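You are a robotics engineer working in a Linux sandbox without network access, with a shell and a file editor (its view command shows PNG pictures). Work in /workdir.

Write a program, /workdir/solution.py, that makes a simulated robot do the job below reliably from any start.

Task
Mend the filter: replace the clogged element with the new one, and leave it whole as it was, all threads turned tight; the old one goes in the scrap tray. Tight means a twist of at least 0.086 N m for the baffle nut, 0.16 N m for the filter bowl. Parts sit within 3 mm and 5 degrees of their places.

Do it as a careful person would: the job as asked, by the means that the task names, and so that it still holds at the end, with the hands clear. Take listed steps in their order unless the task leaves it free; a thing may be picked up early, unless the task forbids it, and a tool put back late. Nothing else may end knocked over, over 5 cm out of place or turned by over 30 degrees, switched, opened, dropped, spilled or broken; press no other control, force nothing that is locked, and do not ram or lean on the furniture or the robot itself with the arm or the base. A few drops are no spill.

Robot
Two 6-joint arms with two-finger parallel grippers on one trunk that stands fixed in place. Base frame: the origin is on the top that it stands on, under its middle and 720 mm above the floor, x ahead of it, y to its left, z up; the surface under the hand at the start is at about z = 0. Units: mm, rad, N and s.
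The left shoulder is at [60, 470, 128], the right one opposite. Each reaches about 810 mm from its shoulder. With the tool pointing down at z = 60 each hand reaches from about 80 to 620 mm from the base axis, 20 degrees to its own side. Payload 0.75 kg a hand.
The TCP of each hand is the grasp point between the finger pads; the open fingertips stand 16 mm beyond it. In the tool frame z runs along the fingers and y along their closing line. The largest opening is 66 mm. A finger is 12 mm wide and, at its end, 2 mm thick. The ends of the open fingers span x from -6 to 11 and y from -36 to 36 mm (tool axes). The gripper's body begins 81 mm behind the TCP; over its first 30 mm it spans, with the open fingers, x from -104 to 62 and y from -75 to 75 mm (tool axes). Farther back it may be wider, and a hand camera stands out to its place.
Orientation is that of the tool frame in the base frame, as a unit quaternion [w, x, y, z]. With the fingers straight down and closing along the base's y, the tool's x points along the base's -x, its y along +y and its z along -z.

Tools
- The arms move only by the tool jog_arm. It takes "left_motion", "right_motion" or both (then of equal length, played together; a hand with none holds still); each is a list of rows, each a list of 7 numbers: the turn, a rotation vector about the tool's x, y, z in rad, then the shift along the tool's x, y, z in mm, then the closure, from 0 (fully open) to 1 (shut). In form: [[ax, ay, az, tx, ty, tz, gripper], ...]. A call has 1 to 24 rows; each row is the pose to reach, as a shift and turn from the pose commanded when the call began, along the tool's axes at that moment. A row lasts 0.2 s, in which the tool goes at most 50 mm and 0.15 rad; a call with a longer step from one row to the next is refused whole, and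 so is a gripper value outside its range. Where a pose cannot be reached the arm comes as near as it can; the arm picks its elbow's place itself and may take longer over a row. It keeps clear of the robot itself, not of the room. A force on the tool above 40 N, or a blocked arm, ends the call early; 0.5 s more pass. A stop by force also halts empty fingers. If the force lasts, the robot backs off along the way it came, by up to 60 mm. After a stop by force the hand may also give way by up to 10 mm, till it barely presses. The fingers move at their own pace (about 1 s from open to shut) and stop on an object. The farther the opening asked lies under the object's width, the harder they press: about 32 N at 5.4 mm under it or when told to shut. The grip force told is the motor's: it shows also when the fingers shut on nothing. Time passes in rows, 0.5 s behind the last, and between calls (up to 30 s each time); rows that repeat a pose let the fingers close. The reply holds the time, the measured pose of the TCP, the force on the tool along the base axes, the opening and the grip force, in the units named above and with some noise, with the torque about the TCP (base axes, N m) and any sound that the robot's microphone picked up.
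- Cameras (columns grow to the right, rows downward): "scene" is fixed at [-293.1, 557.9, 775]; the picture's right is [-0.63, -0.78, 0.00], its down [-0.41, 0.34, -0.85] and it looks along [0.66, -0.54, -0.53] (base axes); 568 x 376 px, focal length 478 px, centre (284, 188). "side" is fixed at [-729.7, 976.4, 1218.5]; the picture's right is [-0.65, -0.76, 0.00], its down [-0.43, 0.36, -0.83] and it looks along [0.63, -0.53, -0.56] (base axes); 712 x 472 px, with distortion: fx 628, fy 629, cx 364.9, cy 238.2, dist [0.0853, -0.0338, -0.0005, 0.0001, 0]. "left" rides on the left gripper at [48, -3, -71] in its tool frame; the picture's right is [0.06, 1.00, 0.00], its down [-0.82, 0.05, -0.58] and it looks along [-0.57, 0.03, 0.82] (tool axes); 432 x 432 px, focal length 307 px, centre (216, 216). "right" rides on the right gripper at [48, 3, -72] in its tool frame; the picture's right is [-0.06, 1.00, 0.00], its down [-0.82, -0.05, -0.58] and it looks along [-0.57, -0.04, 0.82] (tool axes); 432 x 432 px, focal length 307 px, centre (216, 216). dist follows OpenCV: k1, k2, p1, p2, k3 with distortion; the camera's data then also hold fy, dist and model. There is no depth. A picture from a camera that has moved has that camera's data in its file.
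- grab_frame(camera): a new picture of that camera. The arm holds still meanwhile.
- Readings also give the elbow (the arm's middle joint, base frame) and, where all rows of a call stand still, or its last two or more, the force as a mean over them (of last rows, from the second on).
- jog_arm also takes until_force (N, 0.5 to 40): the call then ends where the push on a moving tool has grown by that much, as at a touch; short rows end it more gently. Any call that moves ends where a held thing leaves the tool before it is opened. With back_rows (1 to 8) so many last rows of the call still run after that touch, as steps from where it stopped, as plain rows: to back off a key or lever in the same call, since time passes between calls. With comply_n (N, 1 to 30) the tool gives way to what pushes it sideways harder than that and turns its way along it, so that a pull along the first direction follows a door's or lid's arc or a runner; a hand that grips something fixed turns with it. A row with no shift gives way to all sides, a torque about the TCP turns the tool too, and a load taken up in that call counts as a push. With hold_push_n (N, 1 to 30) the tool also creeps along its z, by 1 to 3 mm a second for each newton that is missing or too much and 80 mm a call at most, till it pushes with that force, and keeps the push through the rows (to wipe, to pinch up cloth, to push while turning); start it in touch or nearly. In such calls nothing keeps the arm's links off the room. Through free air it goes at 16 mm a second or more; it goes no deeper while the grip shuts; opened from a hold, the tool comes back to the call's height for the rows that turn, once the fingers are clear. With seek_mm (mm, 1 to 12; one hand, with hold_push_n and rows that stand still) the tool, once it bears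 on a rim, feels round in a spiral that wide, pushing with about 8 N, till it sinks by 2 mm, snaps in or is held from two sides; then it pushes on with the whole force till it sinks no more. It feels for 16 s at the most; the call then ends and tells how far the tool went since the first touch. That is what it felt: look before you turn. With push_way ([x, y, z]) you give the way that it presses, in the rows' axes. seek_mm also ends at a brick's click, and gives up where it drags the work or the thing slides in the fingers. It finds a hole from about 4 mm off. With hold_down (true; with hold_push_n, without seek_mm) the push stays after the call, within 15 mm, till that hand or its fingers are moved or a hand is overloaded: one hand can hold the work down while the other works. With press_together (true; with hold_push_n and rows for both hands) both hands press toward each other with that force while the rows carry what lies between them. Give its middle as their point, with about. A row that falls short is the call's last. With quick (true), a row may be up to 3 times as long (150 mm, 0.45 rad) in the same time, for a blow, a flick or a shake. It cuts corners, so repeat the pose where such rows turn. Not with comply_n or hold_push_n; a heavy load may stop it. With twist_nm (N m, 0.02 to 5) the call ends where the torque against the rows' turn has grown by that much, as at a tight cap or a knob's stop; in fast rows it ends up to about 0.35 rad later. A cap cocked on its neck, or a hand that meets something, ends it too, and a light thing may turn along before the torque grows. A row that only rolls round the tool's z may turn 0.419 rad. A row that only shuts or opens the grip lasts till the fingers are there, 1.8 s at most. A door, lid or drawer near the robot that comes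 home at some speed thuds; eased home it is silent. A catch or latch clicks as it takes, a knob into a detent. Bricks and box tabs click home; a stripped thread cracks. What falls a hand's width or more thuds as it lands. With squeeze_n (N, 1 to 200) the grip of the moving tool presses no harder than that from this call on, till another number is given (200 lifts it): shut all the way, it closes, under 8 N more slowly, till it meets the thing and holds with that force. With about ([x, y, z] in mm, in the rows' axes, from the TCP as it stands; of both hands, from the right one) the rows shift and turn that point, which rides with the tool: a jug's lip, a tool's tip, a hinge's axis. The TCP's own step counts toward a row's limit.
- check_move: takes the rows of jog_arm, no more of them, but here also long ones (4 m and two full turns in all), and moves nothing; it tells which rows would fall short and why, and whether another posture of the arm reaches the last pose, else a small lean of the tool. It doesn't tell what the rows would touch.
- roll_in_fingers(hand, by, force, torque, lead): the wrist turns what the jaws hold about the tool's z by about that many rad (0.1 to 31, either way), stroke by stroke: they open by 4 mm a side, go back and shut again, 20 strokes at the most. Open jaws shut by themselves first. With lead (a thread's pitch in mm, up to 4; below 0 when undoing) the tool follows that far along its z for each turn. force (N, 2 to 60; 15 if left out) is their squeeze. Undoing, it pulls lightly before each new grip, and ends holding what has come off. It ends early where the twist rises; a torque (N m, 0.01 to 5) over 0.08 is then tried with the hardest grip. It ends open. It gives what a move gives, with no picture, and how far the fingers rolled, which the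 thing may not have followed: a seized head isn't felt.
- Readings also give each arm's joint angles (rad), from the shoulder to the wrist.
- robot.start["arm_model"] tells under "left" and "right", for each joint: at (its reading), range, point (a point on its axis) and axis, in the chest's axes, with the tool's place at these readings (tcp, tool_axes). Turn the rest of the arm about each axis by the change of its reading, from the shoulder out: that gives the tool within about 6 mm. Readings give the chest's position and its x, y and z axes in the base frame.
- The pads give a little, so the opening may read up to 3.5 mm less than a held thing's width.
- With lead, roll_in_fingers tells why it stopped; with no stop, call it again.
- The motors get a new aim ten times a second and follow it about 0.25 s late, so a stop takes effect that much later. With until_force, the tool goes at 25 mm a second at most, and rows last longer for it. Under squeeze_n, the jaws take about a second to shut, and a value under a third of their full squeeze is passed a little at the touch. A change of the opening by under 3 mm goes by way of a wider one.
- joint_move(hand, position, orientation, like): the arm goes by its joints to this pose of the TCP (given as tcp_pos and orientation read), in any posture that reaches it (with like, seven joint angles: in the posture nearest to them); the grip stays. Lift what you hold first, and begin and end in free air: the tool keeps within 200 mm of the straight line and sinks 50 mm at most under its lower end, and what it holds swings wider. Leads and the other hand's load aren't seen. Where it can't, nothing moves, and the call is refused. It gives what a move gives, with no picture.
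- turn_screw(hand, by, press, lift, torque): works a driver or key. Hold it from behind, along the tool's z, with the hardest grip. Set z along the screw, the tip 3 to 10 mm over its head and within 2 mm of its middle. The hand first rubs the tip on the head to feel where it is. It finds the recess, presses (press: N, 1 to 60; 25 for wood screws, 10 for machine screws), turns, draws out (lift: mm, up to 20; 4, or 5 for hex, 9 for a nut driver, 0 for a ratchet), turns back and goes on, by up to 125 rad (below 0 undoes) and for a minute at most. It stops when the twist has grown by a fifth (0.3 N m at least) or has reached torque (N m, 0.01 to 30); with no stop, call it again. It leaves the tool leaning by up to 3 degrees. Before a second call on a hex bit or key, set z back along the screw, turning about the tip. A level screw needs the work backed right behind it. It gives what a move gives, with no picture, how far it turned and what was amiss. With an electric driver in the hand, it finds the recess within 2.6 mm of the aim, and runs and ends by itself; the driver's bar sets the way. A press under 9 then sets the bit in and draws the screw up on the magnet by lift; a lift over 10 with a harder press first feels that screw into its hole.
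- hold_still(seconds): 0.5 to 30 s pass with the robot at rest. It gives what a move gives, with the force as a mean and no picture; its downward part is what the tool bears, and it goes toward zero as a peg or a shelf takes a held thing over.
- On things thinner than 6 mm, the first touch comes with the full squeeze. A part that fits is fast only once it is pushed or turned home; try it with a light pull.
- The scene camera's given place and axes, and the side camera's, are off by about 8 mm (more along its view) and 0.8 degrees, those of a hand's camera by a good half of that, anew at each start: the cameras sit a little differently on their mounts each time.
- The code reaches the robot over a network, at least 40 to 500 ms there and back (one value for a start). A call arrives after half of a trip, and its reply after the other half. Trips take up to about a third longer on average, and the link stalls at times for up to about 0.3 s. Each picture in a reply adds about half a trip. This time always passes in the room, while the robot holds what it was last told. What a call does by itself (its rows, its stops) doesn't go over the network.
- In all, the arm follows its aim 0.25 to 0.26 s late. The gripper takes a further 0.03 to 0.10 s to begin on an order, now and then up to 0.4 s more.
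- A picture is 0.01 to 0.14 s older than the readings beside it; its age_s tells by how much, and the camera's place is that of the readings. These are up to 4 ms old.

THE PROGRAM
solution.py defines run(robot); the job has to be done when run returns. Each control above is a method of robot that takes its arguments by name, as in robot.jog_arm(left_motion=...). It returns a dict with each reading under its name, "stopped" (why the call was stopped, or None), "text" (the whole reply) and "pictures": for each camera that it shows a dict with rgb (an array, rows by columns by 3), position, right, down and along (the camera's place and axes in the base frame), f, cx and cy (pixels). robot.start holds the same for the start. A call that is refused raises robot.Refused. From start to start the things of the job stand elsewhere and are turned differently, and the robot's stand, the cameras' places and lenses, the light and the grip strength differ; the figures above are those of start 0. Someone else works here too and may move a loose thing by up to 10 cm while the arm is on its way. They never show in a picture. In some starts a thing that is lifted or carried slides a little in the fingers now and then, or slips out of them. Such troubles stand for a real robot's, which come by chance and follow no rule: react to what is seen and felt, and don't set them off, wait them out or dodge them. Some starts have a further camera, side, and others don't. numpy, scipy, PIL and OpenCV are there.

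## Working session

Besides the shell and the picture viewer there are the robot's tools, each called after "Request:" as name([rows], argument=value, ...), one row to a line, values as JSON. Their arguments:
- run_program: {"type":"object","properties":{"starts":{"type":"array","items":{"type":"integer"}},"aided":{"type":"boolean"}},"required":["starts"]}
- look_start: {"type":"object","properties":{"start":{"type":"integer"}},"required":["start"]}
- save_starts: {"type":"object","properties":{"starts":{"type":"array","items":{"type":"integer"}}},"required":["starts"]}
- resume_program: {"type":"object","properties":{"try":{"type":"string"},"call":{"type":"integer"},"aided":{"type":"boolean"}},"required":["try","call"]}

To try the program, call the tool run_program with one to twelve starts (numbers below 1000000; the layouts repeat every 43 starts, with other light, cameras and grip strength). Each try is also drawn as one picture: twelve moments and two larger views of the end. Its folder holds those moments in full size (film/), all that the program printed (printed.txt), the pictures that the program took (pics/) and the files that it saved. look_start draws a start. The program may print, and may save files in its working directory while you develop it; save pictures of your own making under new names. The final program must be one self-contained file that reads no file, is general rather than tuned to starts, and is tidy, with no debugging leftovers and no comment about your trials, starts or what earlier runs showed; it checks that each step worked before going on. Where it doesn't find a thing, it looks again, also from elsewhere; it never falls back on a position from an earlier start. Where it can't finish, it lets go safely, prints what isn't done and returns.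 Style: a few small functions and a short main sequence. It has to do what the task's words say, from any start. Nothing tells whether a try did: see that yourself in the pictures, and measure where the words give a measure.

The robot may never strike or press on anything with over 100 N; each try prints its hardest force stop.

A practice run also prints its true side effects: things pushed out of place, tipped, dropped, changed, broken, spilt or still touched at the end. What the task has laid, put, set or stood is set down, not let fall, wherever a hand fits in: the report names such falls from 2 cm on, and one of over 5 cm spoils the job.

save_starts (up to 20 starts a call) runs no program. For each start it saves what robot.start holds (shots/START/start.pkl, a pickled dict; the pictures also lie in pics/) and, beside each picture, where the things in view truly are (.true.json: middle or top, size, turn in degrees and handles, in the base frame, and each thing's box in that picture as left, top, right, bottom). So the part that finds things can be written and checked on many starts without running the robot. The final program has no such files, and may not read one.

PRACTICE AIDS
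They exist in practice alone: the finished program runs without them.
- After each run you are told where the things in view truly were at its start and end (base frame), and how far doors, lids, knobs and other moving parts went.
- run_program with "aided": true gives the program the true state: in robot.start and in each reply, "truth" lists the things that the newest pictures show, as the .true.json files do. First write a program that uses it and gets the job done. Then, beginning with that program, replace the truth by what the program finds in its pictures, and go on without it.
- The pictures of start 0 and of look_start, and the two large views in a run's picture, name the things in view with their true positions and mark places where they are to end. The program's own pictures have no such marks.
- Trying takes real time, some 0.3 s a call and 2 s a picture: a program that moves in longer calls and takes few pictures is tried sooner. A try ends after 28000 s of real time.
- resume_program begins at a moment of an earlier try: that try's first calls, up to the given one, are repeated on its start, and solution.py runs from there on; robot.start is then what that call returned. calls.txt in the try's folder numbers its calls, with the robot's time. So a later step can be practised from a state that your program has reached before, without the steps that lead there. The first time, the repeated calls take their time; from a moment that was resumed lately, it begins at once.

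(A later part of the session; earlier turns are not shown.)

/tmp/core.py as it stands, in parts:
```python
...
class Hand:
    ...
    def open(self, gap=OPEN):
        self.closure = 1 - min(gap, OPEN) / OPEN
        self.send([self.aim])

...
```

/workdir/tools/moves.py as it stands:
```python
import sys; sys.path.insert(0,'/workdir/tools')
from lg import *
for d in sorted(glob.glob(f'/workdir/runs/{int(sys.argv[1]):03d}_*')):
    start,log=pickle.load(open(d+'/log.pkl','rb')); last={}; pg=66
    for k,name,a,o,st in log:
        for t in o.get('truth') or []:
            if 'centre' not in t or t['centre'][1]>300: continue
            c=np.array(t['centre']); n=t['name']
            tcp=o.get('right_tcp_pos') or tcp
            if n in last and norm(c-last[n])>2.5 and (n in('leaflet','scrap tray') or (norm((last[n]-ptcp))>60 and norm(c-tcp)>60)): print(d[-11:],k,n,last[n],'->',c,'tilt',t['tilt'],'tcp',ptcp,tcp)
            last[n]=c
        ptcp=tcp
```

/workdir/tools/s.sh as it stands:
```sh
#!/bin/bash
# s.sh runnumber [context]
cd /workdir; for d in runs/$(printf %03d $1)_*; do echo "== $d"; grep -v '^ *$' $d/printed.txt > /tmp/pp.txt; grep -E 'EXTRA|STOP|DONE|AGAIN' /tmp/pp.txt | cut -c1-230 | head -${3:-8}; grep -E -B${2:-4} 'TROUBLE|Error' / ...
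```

Request:
run_program(starts=[15,17,18,19,20,21,22,24,25,26,27,28], aided=true)

```text
start 15: the program ran to its end; ended at 820 s after 457 calls; force stops 0; side effects: none; picture: runs/021_start15/film.png
truly, at the start (base frame, mm): element middle [350.0, -28.0, 20.0], turned 79.0 degrees; baffle nut middle [283.0, -120.0, 102.0], turned -90.0 degrees; filter bowl middle [283.0, -120.0, 89.0], turned -90.0 degrees; clogged element middle [283.0, -120.0, 74.0], turned -90.0 degrees; scrap tray top [243.0, -282.0, 4.0], turned -110.0 degrees; finished rotor middle [318.0, 440.0, 95.0], turned -90.0 degrees; steel hub middle [458.0, 521.0, 28.0], turned -90.0 degrees; yellow tray middle [308.0, 630.0, 10.0], turned -90.0 degrees; scrap tray middle [243.0, -282.0, 10.0], turned -110.0 degrees; aluminium sleeve middle [283.0, 270.0, 21.0], turned -90.0 degrees; moulded carrier middle [428.0, 270.0, 24.0], turned -90.0 degrees; leaflet middle [632.0, 480.0, 133.0], turned -90.0 degrees
truly, at the end (base frame, mm): element middle [283.0, -119.0, 74.0], turned 71.0 degrees; baffle nut middle [283.0, -120.0, 102.0], turned 15.0 degrees; filter bowl middle [283.0, -120.0, 89.0], turned 166.0 degrees; clogged element middle [248.0, -279.0, 24.0], turned -91.0 degrees; scrap tray top [243.0, -282.0, 4.0], turned -110.0 degrees; finished rotor middle [318.0, 440.0, 95.0], turned -90.0 degrees; scrap tray middle [243.0, -282.0, 10.0], turned -110.0 degrees; leaflet middle [585.0, -106.0, 133.0], turned -102.0 degrees; steel hub middle [458.0, 521.0, 28.0], turned -90.0 degrees; yellow tray middle [308.0, 630.0, 10.0], turned -90.0 degrees; aluminium sleeve middle [283.0, 270.0, 21.0], turned -90.0 degrees; moulded carrier middle [428.0, 270.0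, 24.0], turned -90.0 degrees; leaflet middle [632.0, 480.0, 133.0], turned -90.0 degrees

start 17: the program ran to its end; ended at 841 s after 443 calls; force stops 0; side effects: none; picture: runs/021_start17/film.png
truly, at the start (base frame, mm): element middle [172.0, -107.0, 20.0], turned -128.0 degrees; baffle nut middle [283.0, -70.0, 102.0], turned -90.0 degrees; filter bowl middle [283.0, -70.0, 89.0], turned -90.0 degrees; clogged element middle [283.0, -70.0, 74.0], turned -90.0 degrees; scrap tray top [328.0, -340.0, 4.0], turned -90.0 degrees; finished rotor middle [318.0, 490.0, 95.0], turned -90.0 degrees; steel hub middle [458.0, 571.0, 28.0], turned -90.0 degrees; scrap tray middle [328.0, -340.0, 10.0], turned -90.0 degrees; moulded carrier middle [428.0, 320.0, 24.0], turned -90.0 degrees; leaflet middle [631.0, 530.0, 133.0], turned -90.0 degrees; aluminium sleeve middle [283.0, 320.0, 21.0], turned -90.0 degrees; yellow tray middle [308.0, 680.0, 10.0], turned -90.0 degrees
truly, at the end (base frame, mm): element middle [284.0, -70.0, 74.0], turned -139.0 degrees; baffle nut middle [283.0, -70.0, 102.0], turned 27.0 degrees; filter bowl middle [283.0, -70.0, 89.0], turned 167.0 degrees; clogged element middle [332.0, -337.0, 24.0], turned -126.0 degrees; scrap tray top [328.0, -340.0, 4.0], turned -90.0 degrees; finished rotor middle [318.0, 490.0, 95.0], turned -90.0 degrees; steel hub middle [458.0, 571.0, 28.0], turned -90.0 degrees; moulded carrier middle [428.0, 320.0, 24.0], turned -90.0 degrees; leaflet middle [631.0, 530.0, 133.0], turned -90.0 degrees; aluminium sleeve middle [283.0, 320.0, 21.0], turned -90.0 degrees; leaflet middle [600.0, -27.0, 133.0], turned -96.0 degrees; scrap tray middle [328.0, -340.0, 10.0],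 turned -90.0 degrees; yellow tray middle [308.0, 680.0, 10.0], turned -90.0 degrees

start 18: the program ran to its end; ended at 816 s after 475 calls; force stops 0; side effects: none; picture: runs/021_start18/film.png
truly, at the start (base frame, mm): element middle [351.0, -79.0, 20.0], turned -12.0 degrees; baffle nut middle [233.0, -70.0, 102.0], turned -90.0 degrees; filter bowl middle [233.0, -70.0, 89.0], turned -90.0 degrees; clogged element middle [233.0, -70.0, 74.0], turned -90.0 degrees; scrap tray top [314.0, -231.0, 4.0], turned -80.0 degrees; finished rotor middle [268.0, 490.0, 95.0], turned -90.0 degrees; steel hub middle [408.0, 571.0, 28.0], turned -90.0 degrees; aluminium sleeve middle [233.0, 320.0, 21.0], turned -90.0 degrees; moulded carrier middle [378.0, 320.0, 24.0], turned -90.0 degrees; leaflet middle [582.0, 530.0, 133.0], turned -90.0 degrees; yellow tray middle [258.0, 680.0, 10.0], turned -90.0 degrees; scrap tray middle [314.0, -231.0, 10.0], turned -80.0 degrees
truly, at the end (base frame, mm): element middle [233.0, -69.0, 74.0], turned -76.0 degrees; baffle nut middle [233.0, -70.0, 102.0], turned -3.0 degrees; filter bowl middle [233.0, -70.0, 89.0], turned 158.0 degrees; clogged element middle [318.0, -230.0, 24.0], turned -120.0 degrees; scrap tray top [314.0, -231.0, 4.0], turned -80.0 degrees; finished rotor middle [268.0, 490.0, 95.0], turned -90.0 degrees; scrap tray middle [314.0, -231.0, 10.0], turned -80.0 degrees; leaflet middle [532.0, -22.0, 133.0], turned -95.0 degrees; steel hub middle [408.0, 571.0, 28.0], turned -90.0 degrees; aluminium sleeve middle [233.0, 320.0, 21.0], turned -90.0 degrees; moulded carrier middle [378.0, 320.0, 24.0], turned -90.0 degrees; leaflet middle [582.0, 530.0, 133.0], turned -90.0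 degrees; yellow tray middle [258.0, 680.0, 10.0], turned -90.0 degrees

start 19: the program ran to its end; ended at 803 s after 470 calls; force stops 0; side effects: none; picture: runs/021_start19/film.png
truly, at the start (base frame, mm): element middle [132.0, -213.0, 20.0], turned -51.0 degrees; baffle nut middle [233.0, -70.0, 102.0], turned -90.0 degrees; filter bowl middle [233.0, -70.0, 89.0], turned -90.0 degrees; clogged element middle [233.0, -70.0, 74.0], turned -90.0 degrees; scrap tray top [278.0, -340.0, 4.0], turned -90.0 degrees; finished rotor middle [268.0, 490.0, 95.0], turned -90.0 degrees; steel hub middle [408.0, 571.0, 28.0], turned -90.0 degrees; aluminium sleeve middle [233.0, 320.0, 21.0], turned -90.0 degrees; scrap tray middle [278.0, -340.0, 10.0], turned -90.0 degrees; moulded carrier middle [378.0, 320.0, 24.0], turned -90.0 degrees; leaflet middle [582.0, 530.0, 133.0], turned -90.0 degrees; yellow tray middle [258.0, 680.0, 10.0], turned -90.0 degrees
truly, at the end (base frame, mm): element middle [233.0, -69.0, 74.0], turned -48.0 degrees; baffle nut middle [233.0, -70.0, 102.0], turned 26.0 degrees; filter bowl middle [233.0, -70.0, 89.0], turned 172.0 degrees; clogged element middle [285.0, -337.0, 24.0], turned -128.0 degrees; scrap tray top [278.0, -340.0, 4.0], turned -90.0 degrees; finished rotor middle [268.0, 490.0, 95.0], turned -90.0 degrees; steel hub middle [408.0, 571.0, 28.0], turned -90.0 degrees; scrap tray middle [278.0, -340.0, 10.0], turned -90.0 degrees; aluminium sleeve middle [233.0, 320.0, 21.0], turned -90.0 degrees; moulded carrier middle [378.0, 320.0, 24.0], turned -90.0 degrees; leaflet middle [566.0, -1.0, 133.0], turned -88.0 degrees; leaflet middle [582.0, 530.0, 133.0], turned -90.0 degrees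; yellow tray middle [258.0, 680.0, 10.0], turned -90.0 degrees

start 20: the program ran to its end; ended at 918 s after 473 calls; force stops 0; side effects: none; picture: runs/021_start20/film.png
truly, at the start (base frame, mm): element middle [393.0, -80.0, 20.0], turned -30.0 degrees; baffle nut middle [283.0, -70.0, 102.0], turned -90.0 degrees; filter bowl middle [283.0, -70.0, 89.0], turned -90.0 degrees; clogged element middle [283.0, -70.0, 74.0], turned -90.0 degrees; scrap tray top [328.0, -340.0, 4.0], turned -90.0 degrees; finished rotor middle [318.0, 490.0, 95.0], turned -90.0 degrees; scrap tray middle [328.0, -340.0, 10.0], turned -90.0 degrees; aluminium sleeve middle [283.0, 320.0, 21.0], turned -90.0 degrees; steel hub middle [458.0, 571.0, 28.0], turned -90.0 degrees; moulded carrier middle [428.0, 320.0, 24.0], turned -90.0 degrees; yellow tray middle [308.0, 680.0, 10.0], turned -90.0 degrees; leaflet middle [631.0, 530.0, 133.0], turned -90.0 degrees
truly, at the end (base frame, mm): element middle [284.0, -70.0, 74.0], turned 33.0 degrees; baffle nut middle [283.0, -70.0, 102.0], turned 18.0 degrees; filter bowl middle [283.0, -70.0, 89.0], turned 168.0 degrees; clogged element middle [332.0, -337.0, 24.0], turned -125.0 degrees; scrap tray top [328.0, -340.0, 4.0], turned -90.0 degrees; finished rotor middle [318.0, 490.0, 95.0], turned -90.0 degrees; aluminium sleeve middle [283.0, 320.0, 21.0], turned -90.0 degrees; scrap tray middle [328.0, -340.0, 10.0], turned -90.0 degrees; steel hub middle [458.0, 571.0, 28.0], turned -90.0 degrees; leaflet middle [629.0, -104.0, 133.0], turned -87.0 degrees; moulded carrier middle [428.0, 320.0, 24.0], turned -90.0 degrees; yellow tray middle [308.0, 680.0, 10.0], turned -90.0 degrees; leaflet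 middle [631.0, 530.0, 133.0], turned -90.0 degrees

start 21: the program ran to its end; ended at 751 s after 437 calls; force stops 1, the hardest at 42 N; side effects: af bowl is still touched; picture: runs/021_start21/film.png
truly, at the start (base frame, mm): element middle [337.0, 10.0, 20.0], turned 161.0 degrees; baffle nut middle [233.0, -20.0, 102.0], turned -90.0 degrees; filter bowl middle [233.0, -20.0, 89.0], turned -90.0 degrees; clogged element middle [233.0, -20.0, 74.0], turned -90.0 degrees; scrap tray top [278.0, -290.0, 4.0], turned -90.0 degrees; finished rotor middle [268.0, 540.0, 95.0], turned -90.0 degrees; aluminium sleeve middle [233.0, 370.0, 21.0], turned -90.0 degrees; moulded carrier middle [378.0, 370.0, 24.0], turned -90.0 degrees; steel hub middle [408.0, 621.0, 28.0], turned -90.0 degrees; scrap tray middle [278.0, -290.0, 10.0], turned -90.0 degrees; leaflet middle [582.0, 580.0, 133.0], turned -90.0 degrees; yellow tray middle [258.0, 730.0, 10.0], turned -90.0 degrees
truly, at the end (base frame, mm): element middle [233.0, -20.0, 74.0], turned 104.0 degrees; baffle nut middle [233.0, -20.0, 102.0], turned 29.0 degrees; filter bowl middle [233.0, -20.0, 92.0], turned -43.0 degrees; clogged element middle [283.0, -289.0, 24.0], turned -121.0 degrees; scrap tray top [278.0, -290.0, 4.0], turned -90.0 degrees; finished rotor middle [268.0, 540.0, 95.0], turned -90.0 degrees; scrap tray middle [278.0, -290.0, 10.0], turned -90.0 degrees; leaflet middle [541.0, -121.0, 133.0], turned -98.0 degrees; aluminium sleeve middle [233.0, 370.0, 21.0], turned -90.0 degrees; moulded carrier middle [378.0, 370.0, 24.0], turned -90.0 degrees; steel hub middle [408.0, 621.0, 28.0], turned -90.0 degrees; leaflet middle [582.0, 580.0, 133.0],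 turned -90.0 degrees; yellow tray middle [258.0, 730.0, 10.0], turned -90.0 degrees

start 22: the program ran to its end; ended at 905 s after 459 calls; force stops 0; side effects: none; picture: runs/021_start22/film.png
truly, at the start (base frame, mm): element middle [177.0, -50.0, 20.0], turned 143.0 degrees; baffle nut middle [283.0, -70.0, 102.0], turned -90.0 degrees; filter bowl middle [283.0, -70.0, 89.0], turned -90.0 degrees; clogged element middle [283.0, -70.0, 74.0], turned -90.0 degrees; scrap tray top [328.0, -340.0, 4.0], turned -90.0 degrees; finished rotor middle [318.0, 490.0, 95.0], turned -90.0 degrees; aluminium sleeve middle [283.0, 320.0, 21.0], turned -90.0 degrees; scrap tray middle [328.0, -340.0, 10.0], turned -90.0 degrees; steel hub middle [458.0, 571.0, 28.0], turned -90.0 degrees; moulded carrier middle [428.0, 320.0, 24.0], turned -90.0 degrees; yellow tray middle [308.0, 680.0, 10.0], turned -90.0 degrees; leaflet middle [632.0, 530.0, 133.0], turned -90.0 degrees
truly, at the end (base frame, mm): element middle [283.0, -70.0, 74.0], turned -179.0 degrees; baffle nut middle [283.0, -70.0, 102.0], turned 17.0 degrees; filter bowl middle [283.0, -70.0, 89.0], turned 171.0 degrees; clogged element middle [332.0, -336.0, 24.0], turned -125.0 degrees; scrap tray top [328.0, -340.0, 4.0], turned -90.0 degrees; finished rotor middle [318.0, 490.0, 95.0], turned -90.0 degrees; aluminium sleeve middle [283.0, 320.0, 21.0], turned -90.0 degrees; scrap tray middle [328.0, -340.0, 10.0], turned -90.0 degrees; steel hub middle [458.0, 571.0, 28.0], turned -90.0 degrees; leaflet middle [623.0, -69.0, 133.0], turned -91.0 degrees; moulded carrier middle [428.0, 320.0, 24.0], turned -90.0 degrees; yellow tray middle [308.0, 680.0, 10.0], turned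 -90.0 degrees; leaflet middle [632.0, 530.0, 133.0], turned -90.0 degrees

start 24: the program ran to its end; ended at 809 s after 451 calls; force stops 0; side effects: none; picture: runs/021_start24/film.png
truly, at the start (base frame, mm): element middle [320.0, -56.0, 20.0], turned 66.0 degrees; baffle nut middle [233.0, -20.0, 102.0], turned -90.0 degrees; filter bowl middle [233.0, -20.0, 89.0], turned -90.0 degrees; clogged element middle [233.0, -20.0, 74.0], turned -90.0 degrees; scrap tray top [278.0, -290.0, 4.0], turned -90.0 degrees; finished rotor middle [268.0, 540.0, 95.0], turned -90.0 degrees; aluminium sleeve middle [233.0, 370.0, 21.0], turned -90.0 degrees; moulded carrier middle [378.0, 370.0, 24.0], turned -90.0 degrees; steel hub middle [408.0, 621.0, 28.0], turned -90.0 degrees; scrap tray middle [278.0, -290.0, 10.0], turned -90.0 degrees; leaflet middle [582.0, 580.0, 133.0], turned -90.0 degrees; yellow tray middle [258.0, 730.0, 10.0], turned -90.0 degrees
truly, at the end (base frame, mm): element middle [233.0, -19.0, 74.0], turned 18.0 degrees; baffle nut middle [233.0, -20.0, 102.0], turned 18.0 degrees; filter bowl middle [233.0, -20.0, 89.0], turned 168.0 degrees; clogged element middle [281.0, -288.0, 24.0], turned -120.0 degrees; scrap tray top [278.0, -290.0, 4.0], turned -90.0 degrees; finished rotor middle [268.0, 540.0, 95.0], turned -90.0 degrees; aluminium sleeve middle [233.0, 370.0, 21.0], turned -90.0 degrees; moulded carrier middle [378.0, 370.0, 24.0], turned -90.0 degrees; scrap tray middle [278.0, -290.0, 10.0], turned -90.0 degrees; leaflet middle [563.0, -40.0, 133.0], turned -88.0 degrees; steel hub middle [408.0, 621.0, 28.0], turned -90.0 degrees; leaflet middle [582.0, 580.0, 133.0], turned -90.0 degrees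; yellow tray middle [258.0, 730.0, 10.0], turned -90.0 degrees

start 25: the program ran to its end; ended at 855 s after 465 calls; force stops 0; side effects: none; picture: runs/021_start25/film.png
truly, at the start (base frame, mm): element middle [280.0, -150.0, 20.0], turned -123.0 degrees; baffle nut middle [233.0, -20.0, 102.0], turned -90.0 degrees; filter bowl middle [233.0, -20.0, 89.0], turned -90.0 degrees; clogged element middle [233.0, -20.0, 74.0], turned -90.0 degrees; scrap tray top [278.0, -290.0, 4.0], turned -90.0 degrees; finished rotor middle [268.0, 540.0, 95.0], turned -90.0 degrees; aluminium sleeve middle [233.0, 370.0, 21.0], turned -90.0 degrees; moulded carrier middle [378.0, 370.0, 24.0], turned -90.0 degrees; steel hub middle [408.0, 621.0, 28.0], turned -90.0 degrees; scrap tray middle [278.0, -290.0, 10.0], turned -90.0 degrees; leaflet middle [582.0, 580.0, 133.0], turned -90.0 degrees; yellow tray middle [258.0, 730.0, 10.0], turned -90.0 degrees
truly, at the end (base frame, mm): element middle [233.0, -20.0, 74.0], turned -110.0 degrees; baffle nut middle [233.0, -20.0, 102.0], turned 17.0 degrees; filter bowl middle [233.0, -20.0, 89.0], turned 171.0 degrees; clogged element middle [284.0, -287.0, 24.0], turned -124.0 degrees; scrap tray top [278.0, -290.0, 4.0], turned -90.0 degrees; finished rotor middle [268.0, 540.0, 95.0], turned -90.0 degrees; aluminium sleeve middle [233.0, 370.0, 21.0], turned -90.0 degrees; moulded carrier middle [378.0, 370.0, 24.0], turned -90.0 degrees; scrap tray middle [278.0, -290.0, 10.0], turned -90.0 degrees; steel hub middle [408.0, 621.0, 28.0], turned -90.0 degrees; leaflet middle [592.0, -61.0, 133.0], turned -90.0 degrees; leaflet middle [582.0, 580.0, 133.0], turned -90.0 degrees; yellow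 tray middle [258.0, 730.0, 10.0], turned -90.0 degrees

start 26: the program ran to its end; ended at 805 s after 467 calls; force stops 0; side effects: none; picture: runs/021_start26/film.png
truly, at the start (base frame, mm): element middle [122.0, -193.0, 20.0], turned -31.0 degrees; baffle nut middle [283.0, -70.0, 102.0], turned -90.0 degrees; filter bowl middle [283.0, -70.0, 89.0], turned -90.0 degrees; clogged element middle [283.0, -70.0, 74.0], turned -90.0 degrees; scrap tray top [328.0, -340.0, 4.0], turned -90.0 degrees; finished rotor middle [318.0, 490.0, 95.0], turned -90.0 degrees; scrap tray middle [328.0, -340.0, 10.0], turned -90.0 degrees; aluminium sleeve middle [283.0, 320.0, 21.0], turned -90.0 degrees; steel hub middle [458.0, 571.0, 28.0], turned -90.0 degrees; moulded carrier middle [428.0, 320.0, 24.0], turned -90.0 degrees; yellow tray middle [308.0, 680.0, 10.0], turned -90.0 degrees; leaflet middle [631.0, 530.0, 133.0], turned -90.0 degrees
truly, at the end (base frame, mm): element middle [283.0, -69.0, 74.0], turned -46.0 degrees; baffle nut middle [283.0, -70.0, 102.0], turned 20.0 degrees; filter bowl middle [283.0, -70.0, 89.0], turned 156.0 degrees; clogged element middle [332.0, -337.0, 24.0], turned -125.0 degrees; scrap tray top [328.0, -340.0, 4.0], turned -90.0 degrees; finished rotor middle [318.0, 490.0, 95.0], turned -90.0 degrees; leaflet middle [592.0, -47.0, 133.0], turned -93.0 degrees; scrap tray middle [328.0, -340.0, 10.0], turned -90.0 degrees; aluminium sleeve middle [283.0, 320.0, 21.0], turned -90.0 degrees; steel hub middle [458.0, 571.0, 28.0], turned -90.0 degrees; moulded carrier middle [428.0, 320.0, 24.0], turned -90.0 degrees; yellow tray middle [308.0, 680.0, 10.0], turned -90.0 degrees; leaflet middle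 [631.0, 530.0, 133.0], turned -90.0 degrees

start 27: the program ran to its end; ended at 893 s after 450 calls; force stops 0; side effects: none; picture: runs/021_start27/film.png
truly, at the start (base frame, mm): element middle [315.0, 17.0, 20.0], turned -81.0 degrees; baffle nut middle [233.0, -70.0, 102.0], turned -90.0 degrees; filter bowl middle [233.0, -70.0, 89.0], turned -90.0 degrees; clogged element middle [233.0, -70.0, 74.0], turned -90.0 degrees; scrap tray top [301.0, -252.0, 4.0], turned 81.0 degrees; finished rotor middle [268.0, 490.0, 95.0], turned -90.0 degrees; steel hub middle [408.0, 571.0, 28.0], turned -90.0 degrees; aluminium sleeve middle [233.0, 320.0, 21.0], turned -90.0 degrees; moulded carrier middle [378.0, 320.0, 24.0], turned -90.0 degrees; leaflet middle [582.0, 530.0, 133.0], turned -90.0 degrees; yellow tray middle [258.0, 680.0, 10.0], turned -90.0 degrees; scrap tray middle [301.0, -252.0, 10.0], turned 81.0 degrees
truly, at the end (base frame, mm): element middle [233.0, -69.0, 74.0], turned -77.0 degrees; baffle nut middle [233.0, -70.0, 102.0], turned 25.0 degrees; filter bowl middle [233.0, -70.0, 89.0], turned 168.0 degrees; clogged element middle [307.0, -248.0, 24.0], turned -115.0 degrees; scrap tray top [301.0, -252.0, 4.0], turned 81.0 degrees; finished rotor middle [268.0, 490.0, 95.0], turned -90.0 degrees; scrap tray middle [301.0, -252.0, 10.0], turned 81.0 degrees; steel hub middle [408.0, 571.0, 28.0], turned -90.0 degrees; aluminium sleeve middle [233.0, 320.0, 21.0], turned -90.0 degrees; moulded carrier middle [378.0, 320.0, 24.0], turned -90.0 degrees; leaflet middle [577.0, -93.0, 133.0], turned -88.0 degrees; leaflet middle [582.0, 530.0, 133.0], turned -90.0 degrees; yellow tray middle [258.0, 680.0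, 10.0], turned -90.0 degrees

start 28: the program ran to its end; ended at 748 s after 387 calls; force stops 0; side effects: af bowl on the floor; picture: runs/021_start28/film.png
truly, at the start (base frame, mm): element middle [284.0, 42.0, 20.0], turned 76.0 degrees; baffle nut middle [283.0, -70.0, 102.0], turned -90.0 degrees; filter bowl middle [283.0, -70.0, 89.0], turned -90.0 degrees; clogged element middle [283.0, -70.0, 74.0], turned -90.0 degrees; scrap tray top [328.0, -340.0, 4.0], turned -90.0 degrees; finished rotor middle [318.0, 490.0, 95.0], turned -90.0 degrees; scrap tray middle [328.0, -340.0, 10.0], turned -90.0 degrees; aluminium sleeve middle [283.0, 320.0, 21.0], turned -90.0 degrees; steel hub middle [458.0, 571.0, 28.0], turned -90.0 degrees; moulded carrier middle [428.0, 320.0, 24.0], turned -90.0 degrees; yellow tray middle [308.0, 680.0, 10.0], turned -90.0 degrees; leaflet middle [632.0, 530.0, 133.0], turned -90.0 degrees
truly, at the end (base frame, mm): element middle [283.0, -71.0, 74.0], turned 78.0 degrees; baffle nut middle [283.0, -70.0, 102.0], turned 15.0 degrees; filter bowl middle [-46.0, -145.0, 28.0], turned 9.0 degrees; clogged element middle [331.0, -339.0, 24.0], turned -125.0 degrees; scrap tray top [328.0, -340.0, 4.0], turned -90.0 degrees; finished rotor middle [318.0, 490.0, 95.0], turned -90.0 degrees; scrap tray middle [328.0, -340.0, 10.0], turned -90.0 degrees; aluminium sleeve middle [283.0, 320.0, 21.0], turned -90.0 degrees; steel hub middle [458.0, 571.0, 28.0], turned -90.0 degrees; moulded carrier middle [428.0, 320.0, 24.0], turned -90.0 degrees; yellow tray middle [308.0, 680.0, 10.0], turned -90.0 degrees; leaflet middle [632.0, 530.0, 133.0], turned -90.0 degrees; leaflet middle [640.0, 21.0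, 133.0], turned -89.0 degrees
```

```bash
cd /workdir && cat > tools/h.sh <<'E'
#!/bin/bash
cd /workdir; for d in runs/$(printf %03d $1)_*; do echo ${d#*start}; grep -E 'held|first \[' $d/printed.txt | sed 's/[][]/ /g' | awk '{ if ($1=="first") printf "| "; else printf "%s%.0f ", substr($4,1,1), $7 } END {print ""}'; done | paste - -
E
chmod +x tools/h.sh; tools/s.sh 21 10; python3 tools/moves.py 21; tools/h.sh 21
```

```text
== runs/021_start15
DONE
== runs/021_start17
DONE
== runs/021_start18
DONE
== runs/021_start19
DONE
== runs/021_start20
DONE
== runs/021_start21
[435] STOP [225.4 -17.8 127.9] tilt [0.7 0.9] roll 0.691 gap 52.6 F [ 0.2 -0.4  0.2] T [-0.35 -0.13  0.  ] lead [0. 0. 0. 0. 0. 1.] stopped in row 24 (right hand): the force on the tool passed its limit at 42 N (the readings are f
      EXTRA 749.7 ['stops so far: 1, the hardest at 42 N', 'stopped in row 24 (right hand): the force on the tool passed its limit at 42 N (the readings are from after the stop); the commanded pose is now the measured one']
      EXTRA 750.7 ['stops so far: 1, the hardest at 42 N']
[426]    lowered -3.2 0/-4 -2/4 -2/-1 -1/-3 1/0 -3/-0 -2/-4 -0/-4 1/2 2/-1 4/10 [0.4 1.1 0.6] tilt [0.8 2. ] roll -2.847 gap 53.3 F [-1.6 -0.6 10.5] T [-0.07 -0.09 -0.03] lead [-3. 23.  9.  1. -5. -7.
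      fit 428 filter bowl 0.69 [225.4  -17.61  46.09] [0.4 0.9]
      TRUE filter bowl [233.0, -20.0, 93.0] yaw 168.0 tilt 0 [46.0, 139.0]
[428] held filter bowl [-1.89  0.67 68.37] [ 3.05 -0.55] 53.3
[431] first stroke [ -0.6  -0.3 109.6] tilt [0.8 1.8] roll 2.847 gap 53.3 F [-0.3  3.1 10. ] T [-0.32 -0.08  0.06] lead [-4. 20.  2.  2.  2.  3.]  739.9
[432] pull [ 0.2 -0.4  1.1] tilt [0.6 1.7] roll 2.845 gap 53.3 F [ -2.2  -7.1 -19.4] T [ 0.37 -0.1   0.08] lead [ -2. -26. -18.  -0.  12.   4.]  741.3
[433] pull [-0.1 -1.2  3.5] tilt [0.7 1.4] roll 2.849 gap 53.3 F [ -1.4  -8.7 -19.9] T [ 0.35 -0.08  0.05] lead [  2. -26. -20.   1.  11.  -1.]  742.7
[434] pull [ 0.2 -1.2  4.7] tilt [0.6 1.2] roll 2.849 gap 53.3 F [ -1.7  -9.1 -21.3] T [0.35 0.02 0.03] lead [  3. -30. -17.   2.   7.  -3.]  744.2
[435] STOP [225.4 -17.8 127.9] tilt [0.7 0.9] roll 0.691 gap 52.6 F [ 0.2 -0.4  0.2] T [-0.35 -0.13  0.  ] lead [0. 0. 0. 0. 0. 1.] stopped in row 24 (right hand): the force on the tool passed its lim
      EXTRA 749.7 ['stops so far: 1, the hardest at 42 N', 'stopped in row 24 (right hand): the force on the tool passed its limit at 42 N (the readings are from after the stop); the commanded pose is
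TROUBLE stopped in row 24 (right hand): the force on the tool passed its limit at 42 N (the readings are from after the stop); the commanded pose is now the measured one
== runs/021_start22
DONE
== runs/021_start24
DONE
== runs/021_start25
DONE
== runs/021_start26
DONE
== runs/021_start27
DONE
== runs/021_start28
[385] STOP [ 274.6 -106.1  191.1] tilt [0.3 0.1] roll -2.188 gap 0.0 F [7.3 9.6 4.6] T [-0.26  0.06  0.04] lead [0. 0. 0. 0. 0. 3.] stopped in row 24 (right hand): the held thing left the tool; the commanded pose is now the measur
      EXTRA 746.5 ['stopped in row 24 (right hand): the held thing left the tool; the commanded pose is now the measured one']
      fit 372 filter bowl 0.95 [ 183.82 -190.21    0.77] [-0.48 -0.68]
found filter bowl [ 183.82 -190.21    0.77]
wrist -0.0 0 0
      fit 377 filter bowl 0.91 [ 183.28 -190.39    1.24] [-0.36 -0.78]
[380] picked [-1.5  0.5 68.3] tilt [-0.2  0.2] roll -0.002 gap 52.3 F [-4.1 -7.9  0. ] T [ 0.19 -0.19  0.  ] lead [  1.  16. -12.   1.   5.   1.]  734.1
      fit 382 filter bowl 0.7 [ 182.19 -189.19    0.7 ] [-0.39 -0.92]
guess [-0.01  0.   68.26]
first [-0.45 -0.34 69.  ] [0.94 0.22]
[385] STOP [ 274.6 -106.1  191.1] tilt [0.3 0.1] roll -2.188 gap 0.0 F [7.3 9.6 4.6] T [-0.26  0.06  0.04] lead [0. 0. 0. 0. 0. 3.] stopped in row 24 (right hand): the held thing left the tool; the co
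      EXTRA 746.5 ['stopped in row 24 (right hand): the held thing left the tool; the commanded pose is now the measured one']
TROUBLE stopped in row 24 (right hand): the held thing left the tool; the commanded pose is now the measured one
021_start15 212 element [350. -28.  20.] -> [310.   0.  20.] tilt 0 tcp [348.2, -31.9, 158.9] [348.2, -31.4, 76.3]
021_start15 213 element [310.   0.  20.] -> [287.  16.  20.] tilt 0 tcp [348.2, -31.4, 76.3] [348.2, -31.6, 75.9]
021_start19 227 element [ 132. -213.   20.] -> [ 138. -274.   20.] tilt 0 tcp [131.0, -214.0, 157.2] [130.8, -213.9, 73.9]
021_start19 228 element [ 138. -274.   20.] -> [ 140. -289.   20.] tilt 0 tcp [130.8, -213.9, 73.9] [130.7, -214.2, 73.6]
021_start21 222 element [337.  10.  20.] -> [318. -63.  20.] tilt 0 tcp [328.5, 7.6, 159.3] [327.2, 7.8, 75.6]
021_start28 386 filter bowl [ 161. -151.   28.] -> [   8. -141.   28.] tilt 92 tcp [251.3, -100.4, 196.2] [251.2, -100.6, 196.0]
021_start28 387 filter bowl [   8. -141.   28.] -> [ -21. -143.   28.] tilt 92 tcp [251.2, -100.6, 196.0] [251.2, -100.6, 196.0]
15	b68 b68 b68 n21 n21 n21 e32 e34 e33 | e32 e32 e32 | n22 n21 n22 | b68 b69 b69 
17	b66 b65 b65 n21 n21 n20 e34 e34 e33 | e33 e33 e33 | n21 n21 n21 | b67 b68 b68 
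18	b67 b67 b67 n23 n22 n22 e35 e34 e34 | e32 e32 e32 | n22 n22 n22 | b71 b72 b72 
19	b66 b66 b66 n21 n21 n20 e31 e30 e30 | e33 e33 e33 | n22 n22 n23 | b67 b68 b68 
20	b67 b67 b66 n23 n23 n22 e33 e32 e32 | e31 e31 e31 | n24 n24 n24 n24 n24 n24 | b67 b68 b68 
21	b66 b66 b66 n22 n22 n21 e34 e33 e33 | e32 e32 e32 | n22 n22 n22 | b67 b68 b68 
22	b68 b68 b68 n22 n22 n22 e31 e30 e30 | e34 e34 e34 | n22 n22 n22 | b66 b68 b68 
24	b66 b66 b66 n23 n23 n23 e31 e31 e31 | e33 e33 e34 | n21 n21 n21 | b67 b68 b69 
25	b66 b66 b66 n23 n23 n23 e31 e32 e32 | e32 e32 e32 | n21 n21 n21 | b68 b69 b69 
26	b66 b66 b65 n22 n25 n24 e32 e32 e32 | e33 e33 e33 | n22 n21 n22 | b72 b74 b74 
27	b68 b69 b69 n23 n23 n23 e32 e32 e31 | e32 e32 e32 | n22 n22 n22 | b68 b69 b69 
28	b71 b70 b70 n23 n25 n25 e33 e33 e32 | e31 e31 e31 | n24 n24 n24 | -0 i0 r0 
```

```bash
cd /workdir && cat > /tmp/a.py <<'E'
import re,glob,numpy as np
out={}
for f in sorted(glob.glob('runs/01[78]*/printed.txt')+glob.glob('runs/02[01]*/printed.txt')):
    L=[l for l in open(f) if l.strip()]
    i=0;seq=[];phase='off'
    for j,l in enumerate(L):
        if 'first stroke' in l: phase='on'
        m=re.search(r'pull \[(.*?)\].*gap ([\d.]+) F \[(.*?)\]',l)
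        if m: seq.append((float(m[1].split()[2]),float(m[3].split()[2]))); gap=float(m[2])
        elif seq:
            res='free' if 'fit' in l else 'held'
            out.setdefault((phase,'B' if gap>40 else 'N',res),[]).append(' '.join(f'{a:.1f}/{b:.0f}' for a,b in seq)); seq=[]
for k,v in out.items(): print(k,len(v),' | '.join(v))
E
python3 /tmp/a.py
```

```text
('off', 'B', 'free') 31 3.8/-7 6.2/-6 | 2.7/-8 4.4/-7 | 2.8/-7 4.5/-5 | 0.9/-6 4.4/-6 | 0.3/-7 2.7/-8 5.5/-7 | 2.6/-6 3.4/-8 4.9/-7 | 4.1/-7 | 1.9/-7 4.0/-7 5.5/-6 | 3.6/-5 4.1/-6 | 2.3/-2 3.2/-6 4.7/-8 | 1.5/-6 3.3/-6 5.7/-8 | 3.2/-8 4.6/-7 | 0.8/-7 4.2/-8 | 3.4/-6 4.2/-5 | 2.3/-7 3.5/-6 5.4/-7 | 1.0/-6 6.1/-6 | 5.7/-3 | 2.2/-6 4.8/-6 | 1.1/-8 4.2/-8 | 4.0/-7 | 3.3/-2 3.7/-6 5.4/-6 | 1.9/-8 6.2/-4 | 1.6/-7 5.5/-8 | 2.5/-5 4.6/-7 | 3.6/-5 5.0/-2 | 4.3/-0 | 4.4/-7 | 0.9/-6 3.7/-7 7.0/-6 | 3.8/-6 6.0/-7 | 2.2/-8 4.8/-7 | 4.5/-2
('off', 'N', 'free') 31 3.7/-7 7.0/-7 | 3.2/-7 6.5/-7 | 4.4/-7 | 3.3/-3 4.9/-6 | 3.6/-7 6.8/-5 | 3.4/-3 4.1/-7 | 3.1/-6 4.3/-6 | 3.4/-6 5.4/-6 | 1.7/-8 5.2/-6 | 2.2/-6 3.4/-6 5.7/-7 | 4.7/-6 | 2.7/-6 4.5/-7 | 4.1/-6 | 1.4/-5 3.8/-6 4.4/-5 | 4.2/-6 | 4.9/-6 | 5.7/-6 | 2.3/-5 4.8/-6 | 5.8/-6 | 2.8/-7 5.4/-7 | 2.0/-6 4.7/-7 | 2.6/-8 6.6/-7 | 2.9/-6 4.8/-7 | 2.0/-6 5.2/-7 | 3.6/-6 4.5/-7 | 2.9/-6 5.4/-6 | 3.4/-7 4.5/-4 | 3.8/-7 5.6/-7 | 2.1/-7 4.7/-5 | 5.0/-1 | 1.2/-7 3.5/-7 6.1/-7
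('on', 'N', 'held') 28 0.3/-22 1.3/-29 | 1.0/-22 1.7/-23 | -0.1/-20 0.9/-23 | 1.0/-21 2.2/-21 3.8/-23 | 0.0/-20 0.0/-25 | 0.5/-19 0.7/-23 | 0.3/-21 0.6/-24 | 1.6/-20 2.3/-21 3.6/-21 | 0.1/-25 1.1/-27 | 0.0/-22 0.1/-24 | 0.3/-22 0.4/-25 | 0.5/-11 0.9/-23 | 0.4/-21 1.1/-27 | 0.4/-21 2.1/-21 3.2/-19 | 0.8/-21 1.9/-20 | -0.0/-27 1.0/-29 | 0.8/-22 2.5/-22 2.6/-24 | 0.2/-19 1.2/-21 | 0.2/-24 0.2/-25 | 0.2/-19 1.2/-29 | 0.2/-23 1.0/-24 | 0.6/-20 1.5/-21 | 0.2/-20 0.9/-26 | 0.1/-14 0.2/-23 | 0.1/-24 0.2/-24 | 1.2/-22 1.3/-24 | 0.2/-20 1.4/-24 | 0.3/-22 0.6/-28
('on', 'B', 'held') 25 0.4/-23 0.5/-21 | 0.3/-27 0.5/-28 | -0.1/-21 0.9/-25 | 0.1/-19 0.1/-26 | -0.0/-24 0.1/-30 | 0.9/-26 0.9/-24 | 0.4/-25 1.4/-26 | -0.0/-25 0.1/-29 | 0.4/-21 0.7/-27 | 0.5/-21 2.8/-24 3.4/-19 | 0.5/-21 0.5/-24 | 0.2/-23 0.5/-27 | -0.1/-25 0.0/-26 | -0.0/-25 -0.0/-19 | 0.1/-21 0.5/-28 | 0.2/-17 0.4/-25 | 0.2/-24 0.4/-29 | 0.7/-29 0.9/-29 | 0.3/-27 0.5/-28 | 1.1/-19 3.5/-20 4.7/-21 | 0.3/-25 0.5/-29 | 0.3/-24 0.6/-27 | 0.1/-28 0.7/-30 | -0.1/-22 0.2/-28 | 0.4/-24 1.6/-25
```

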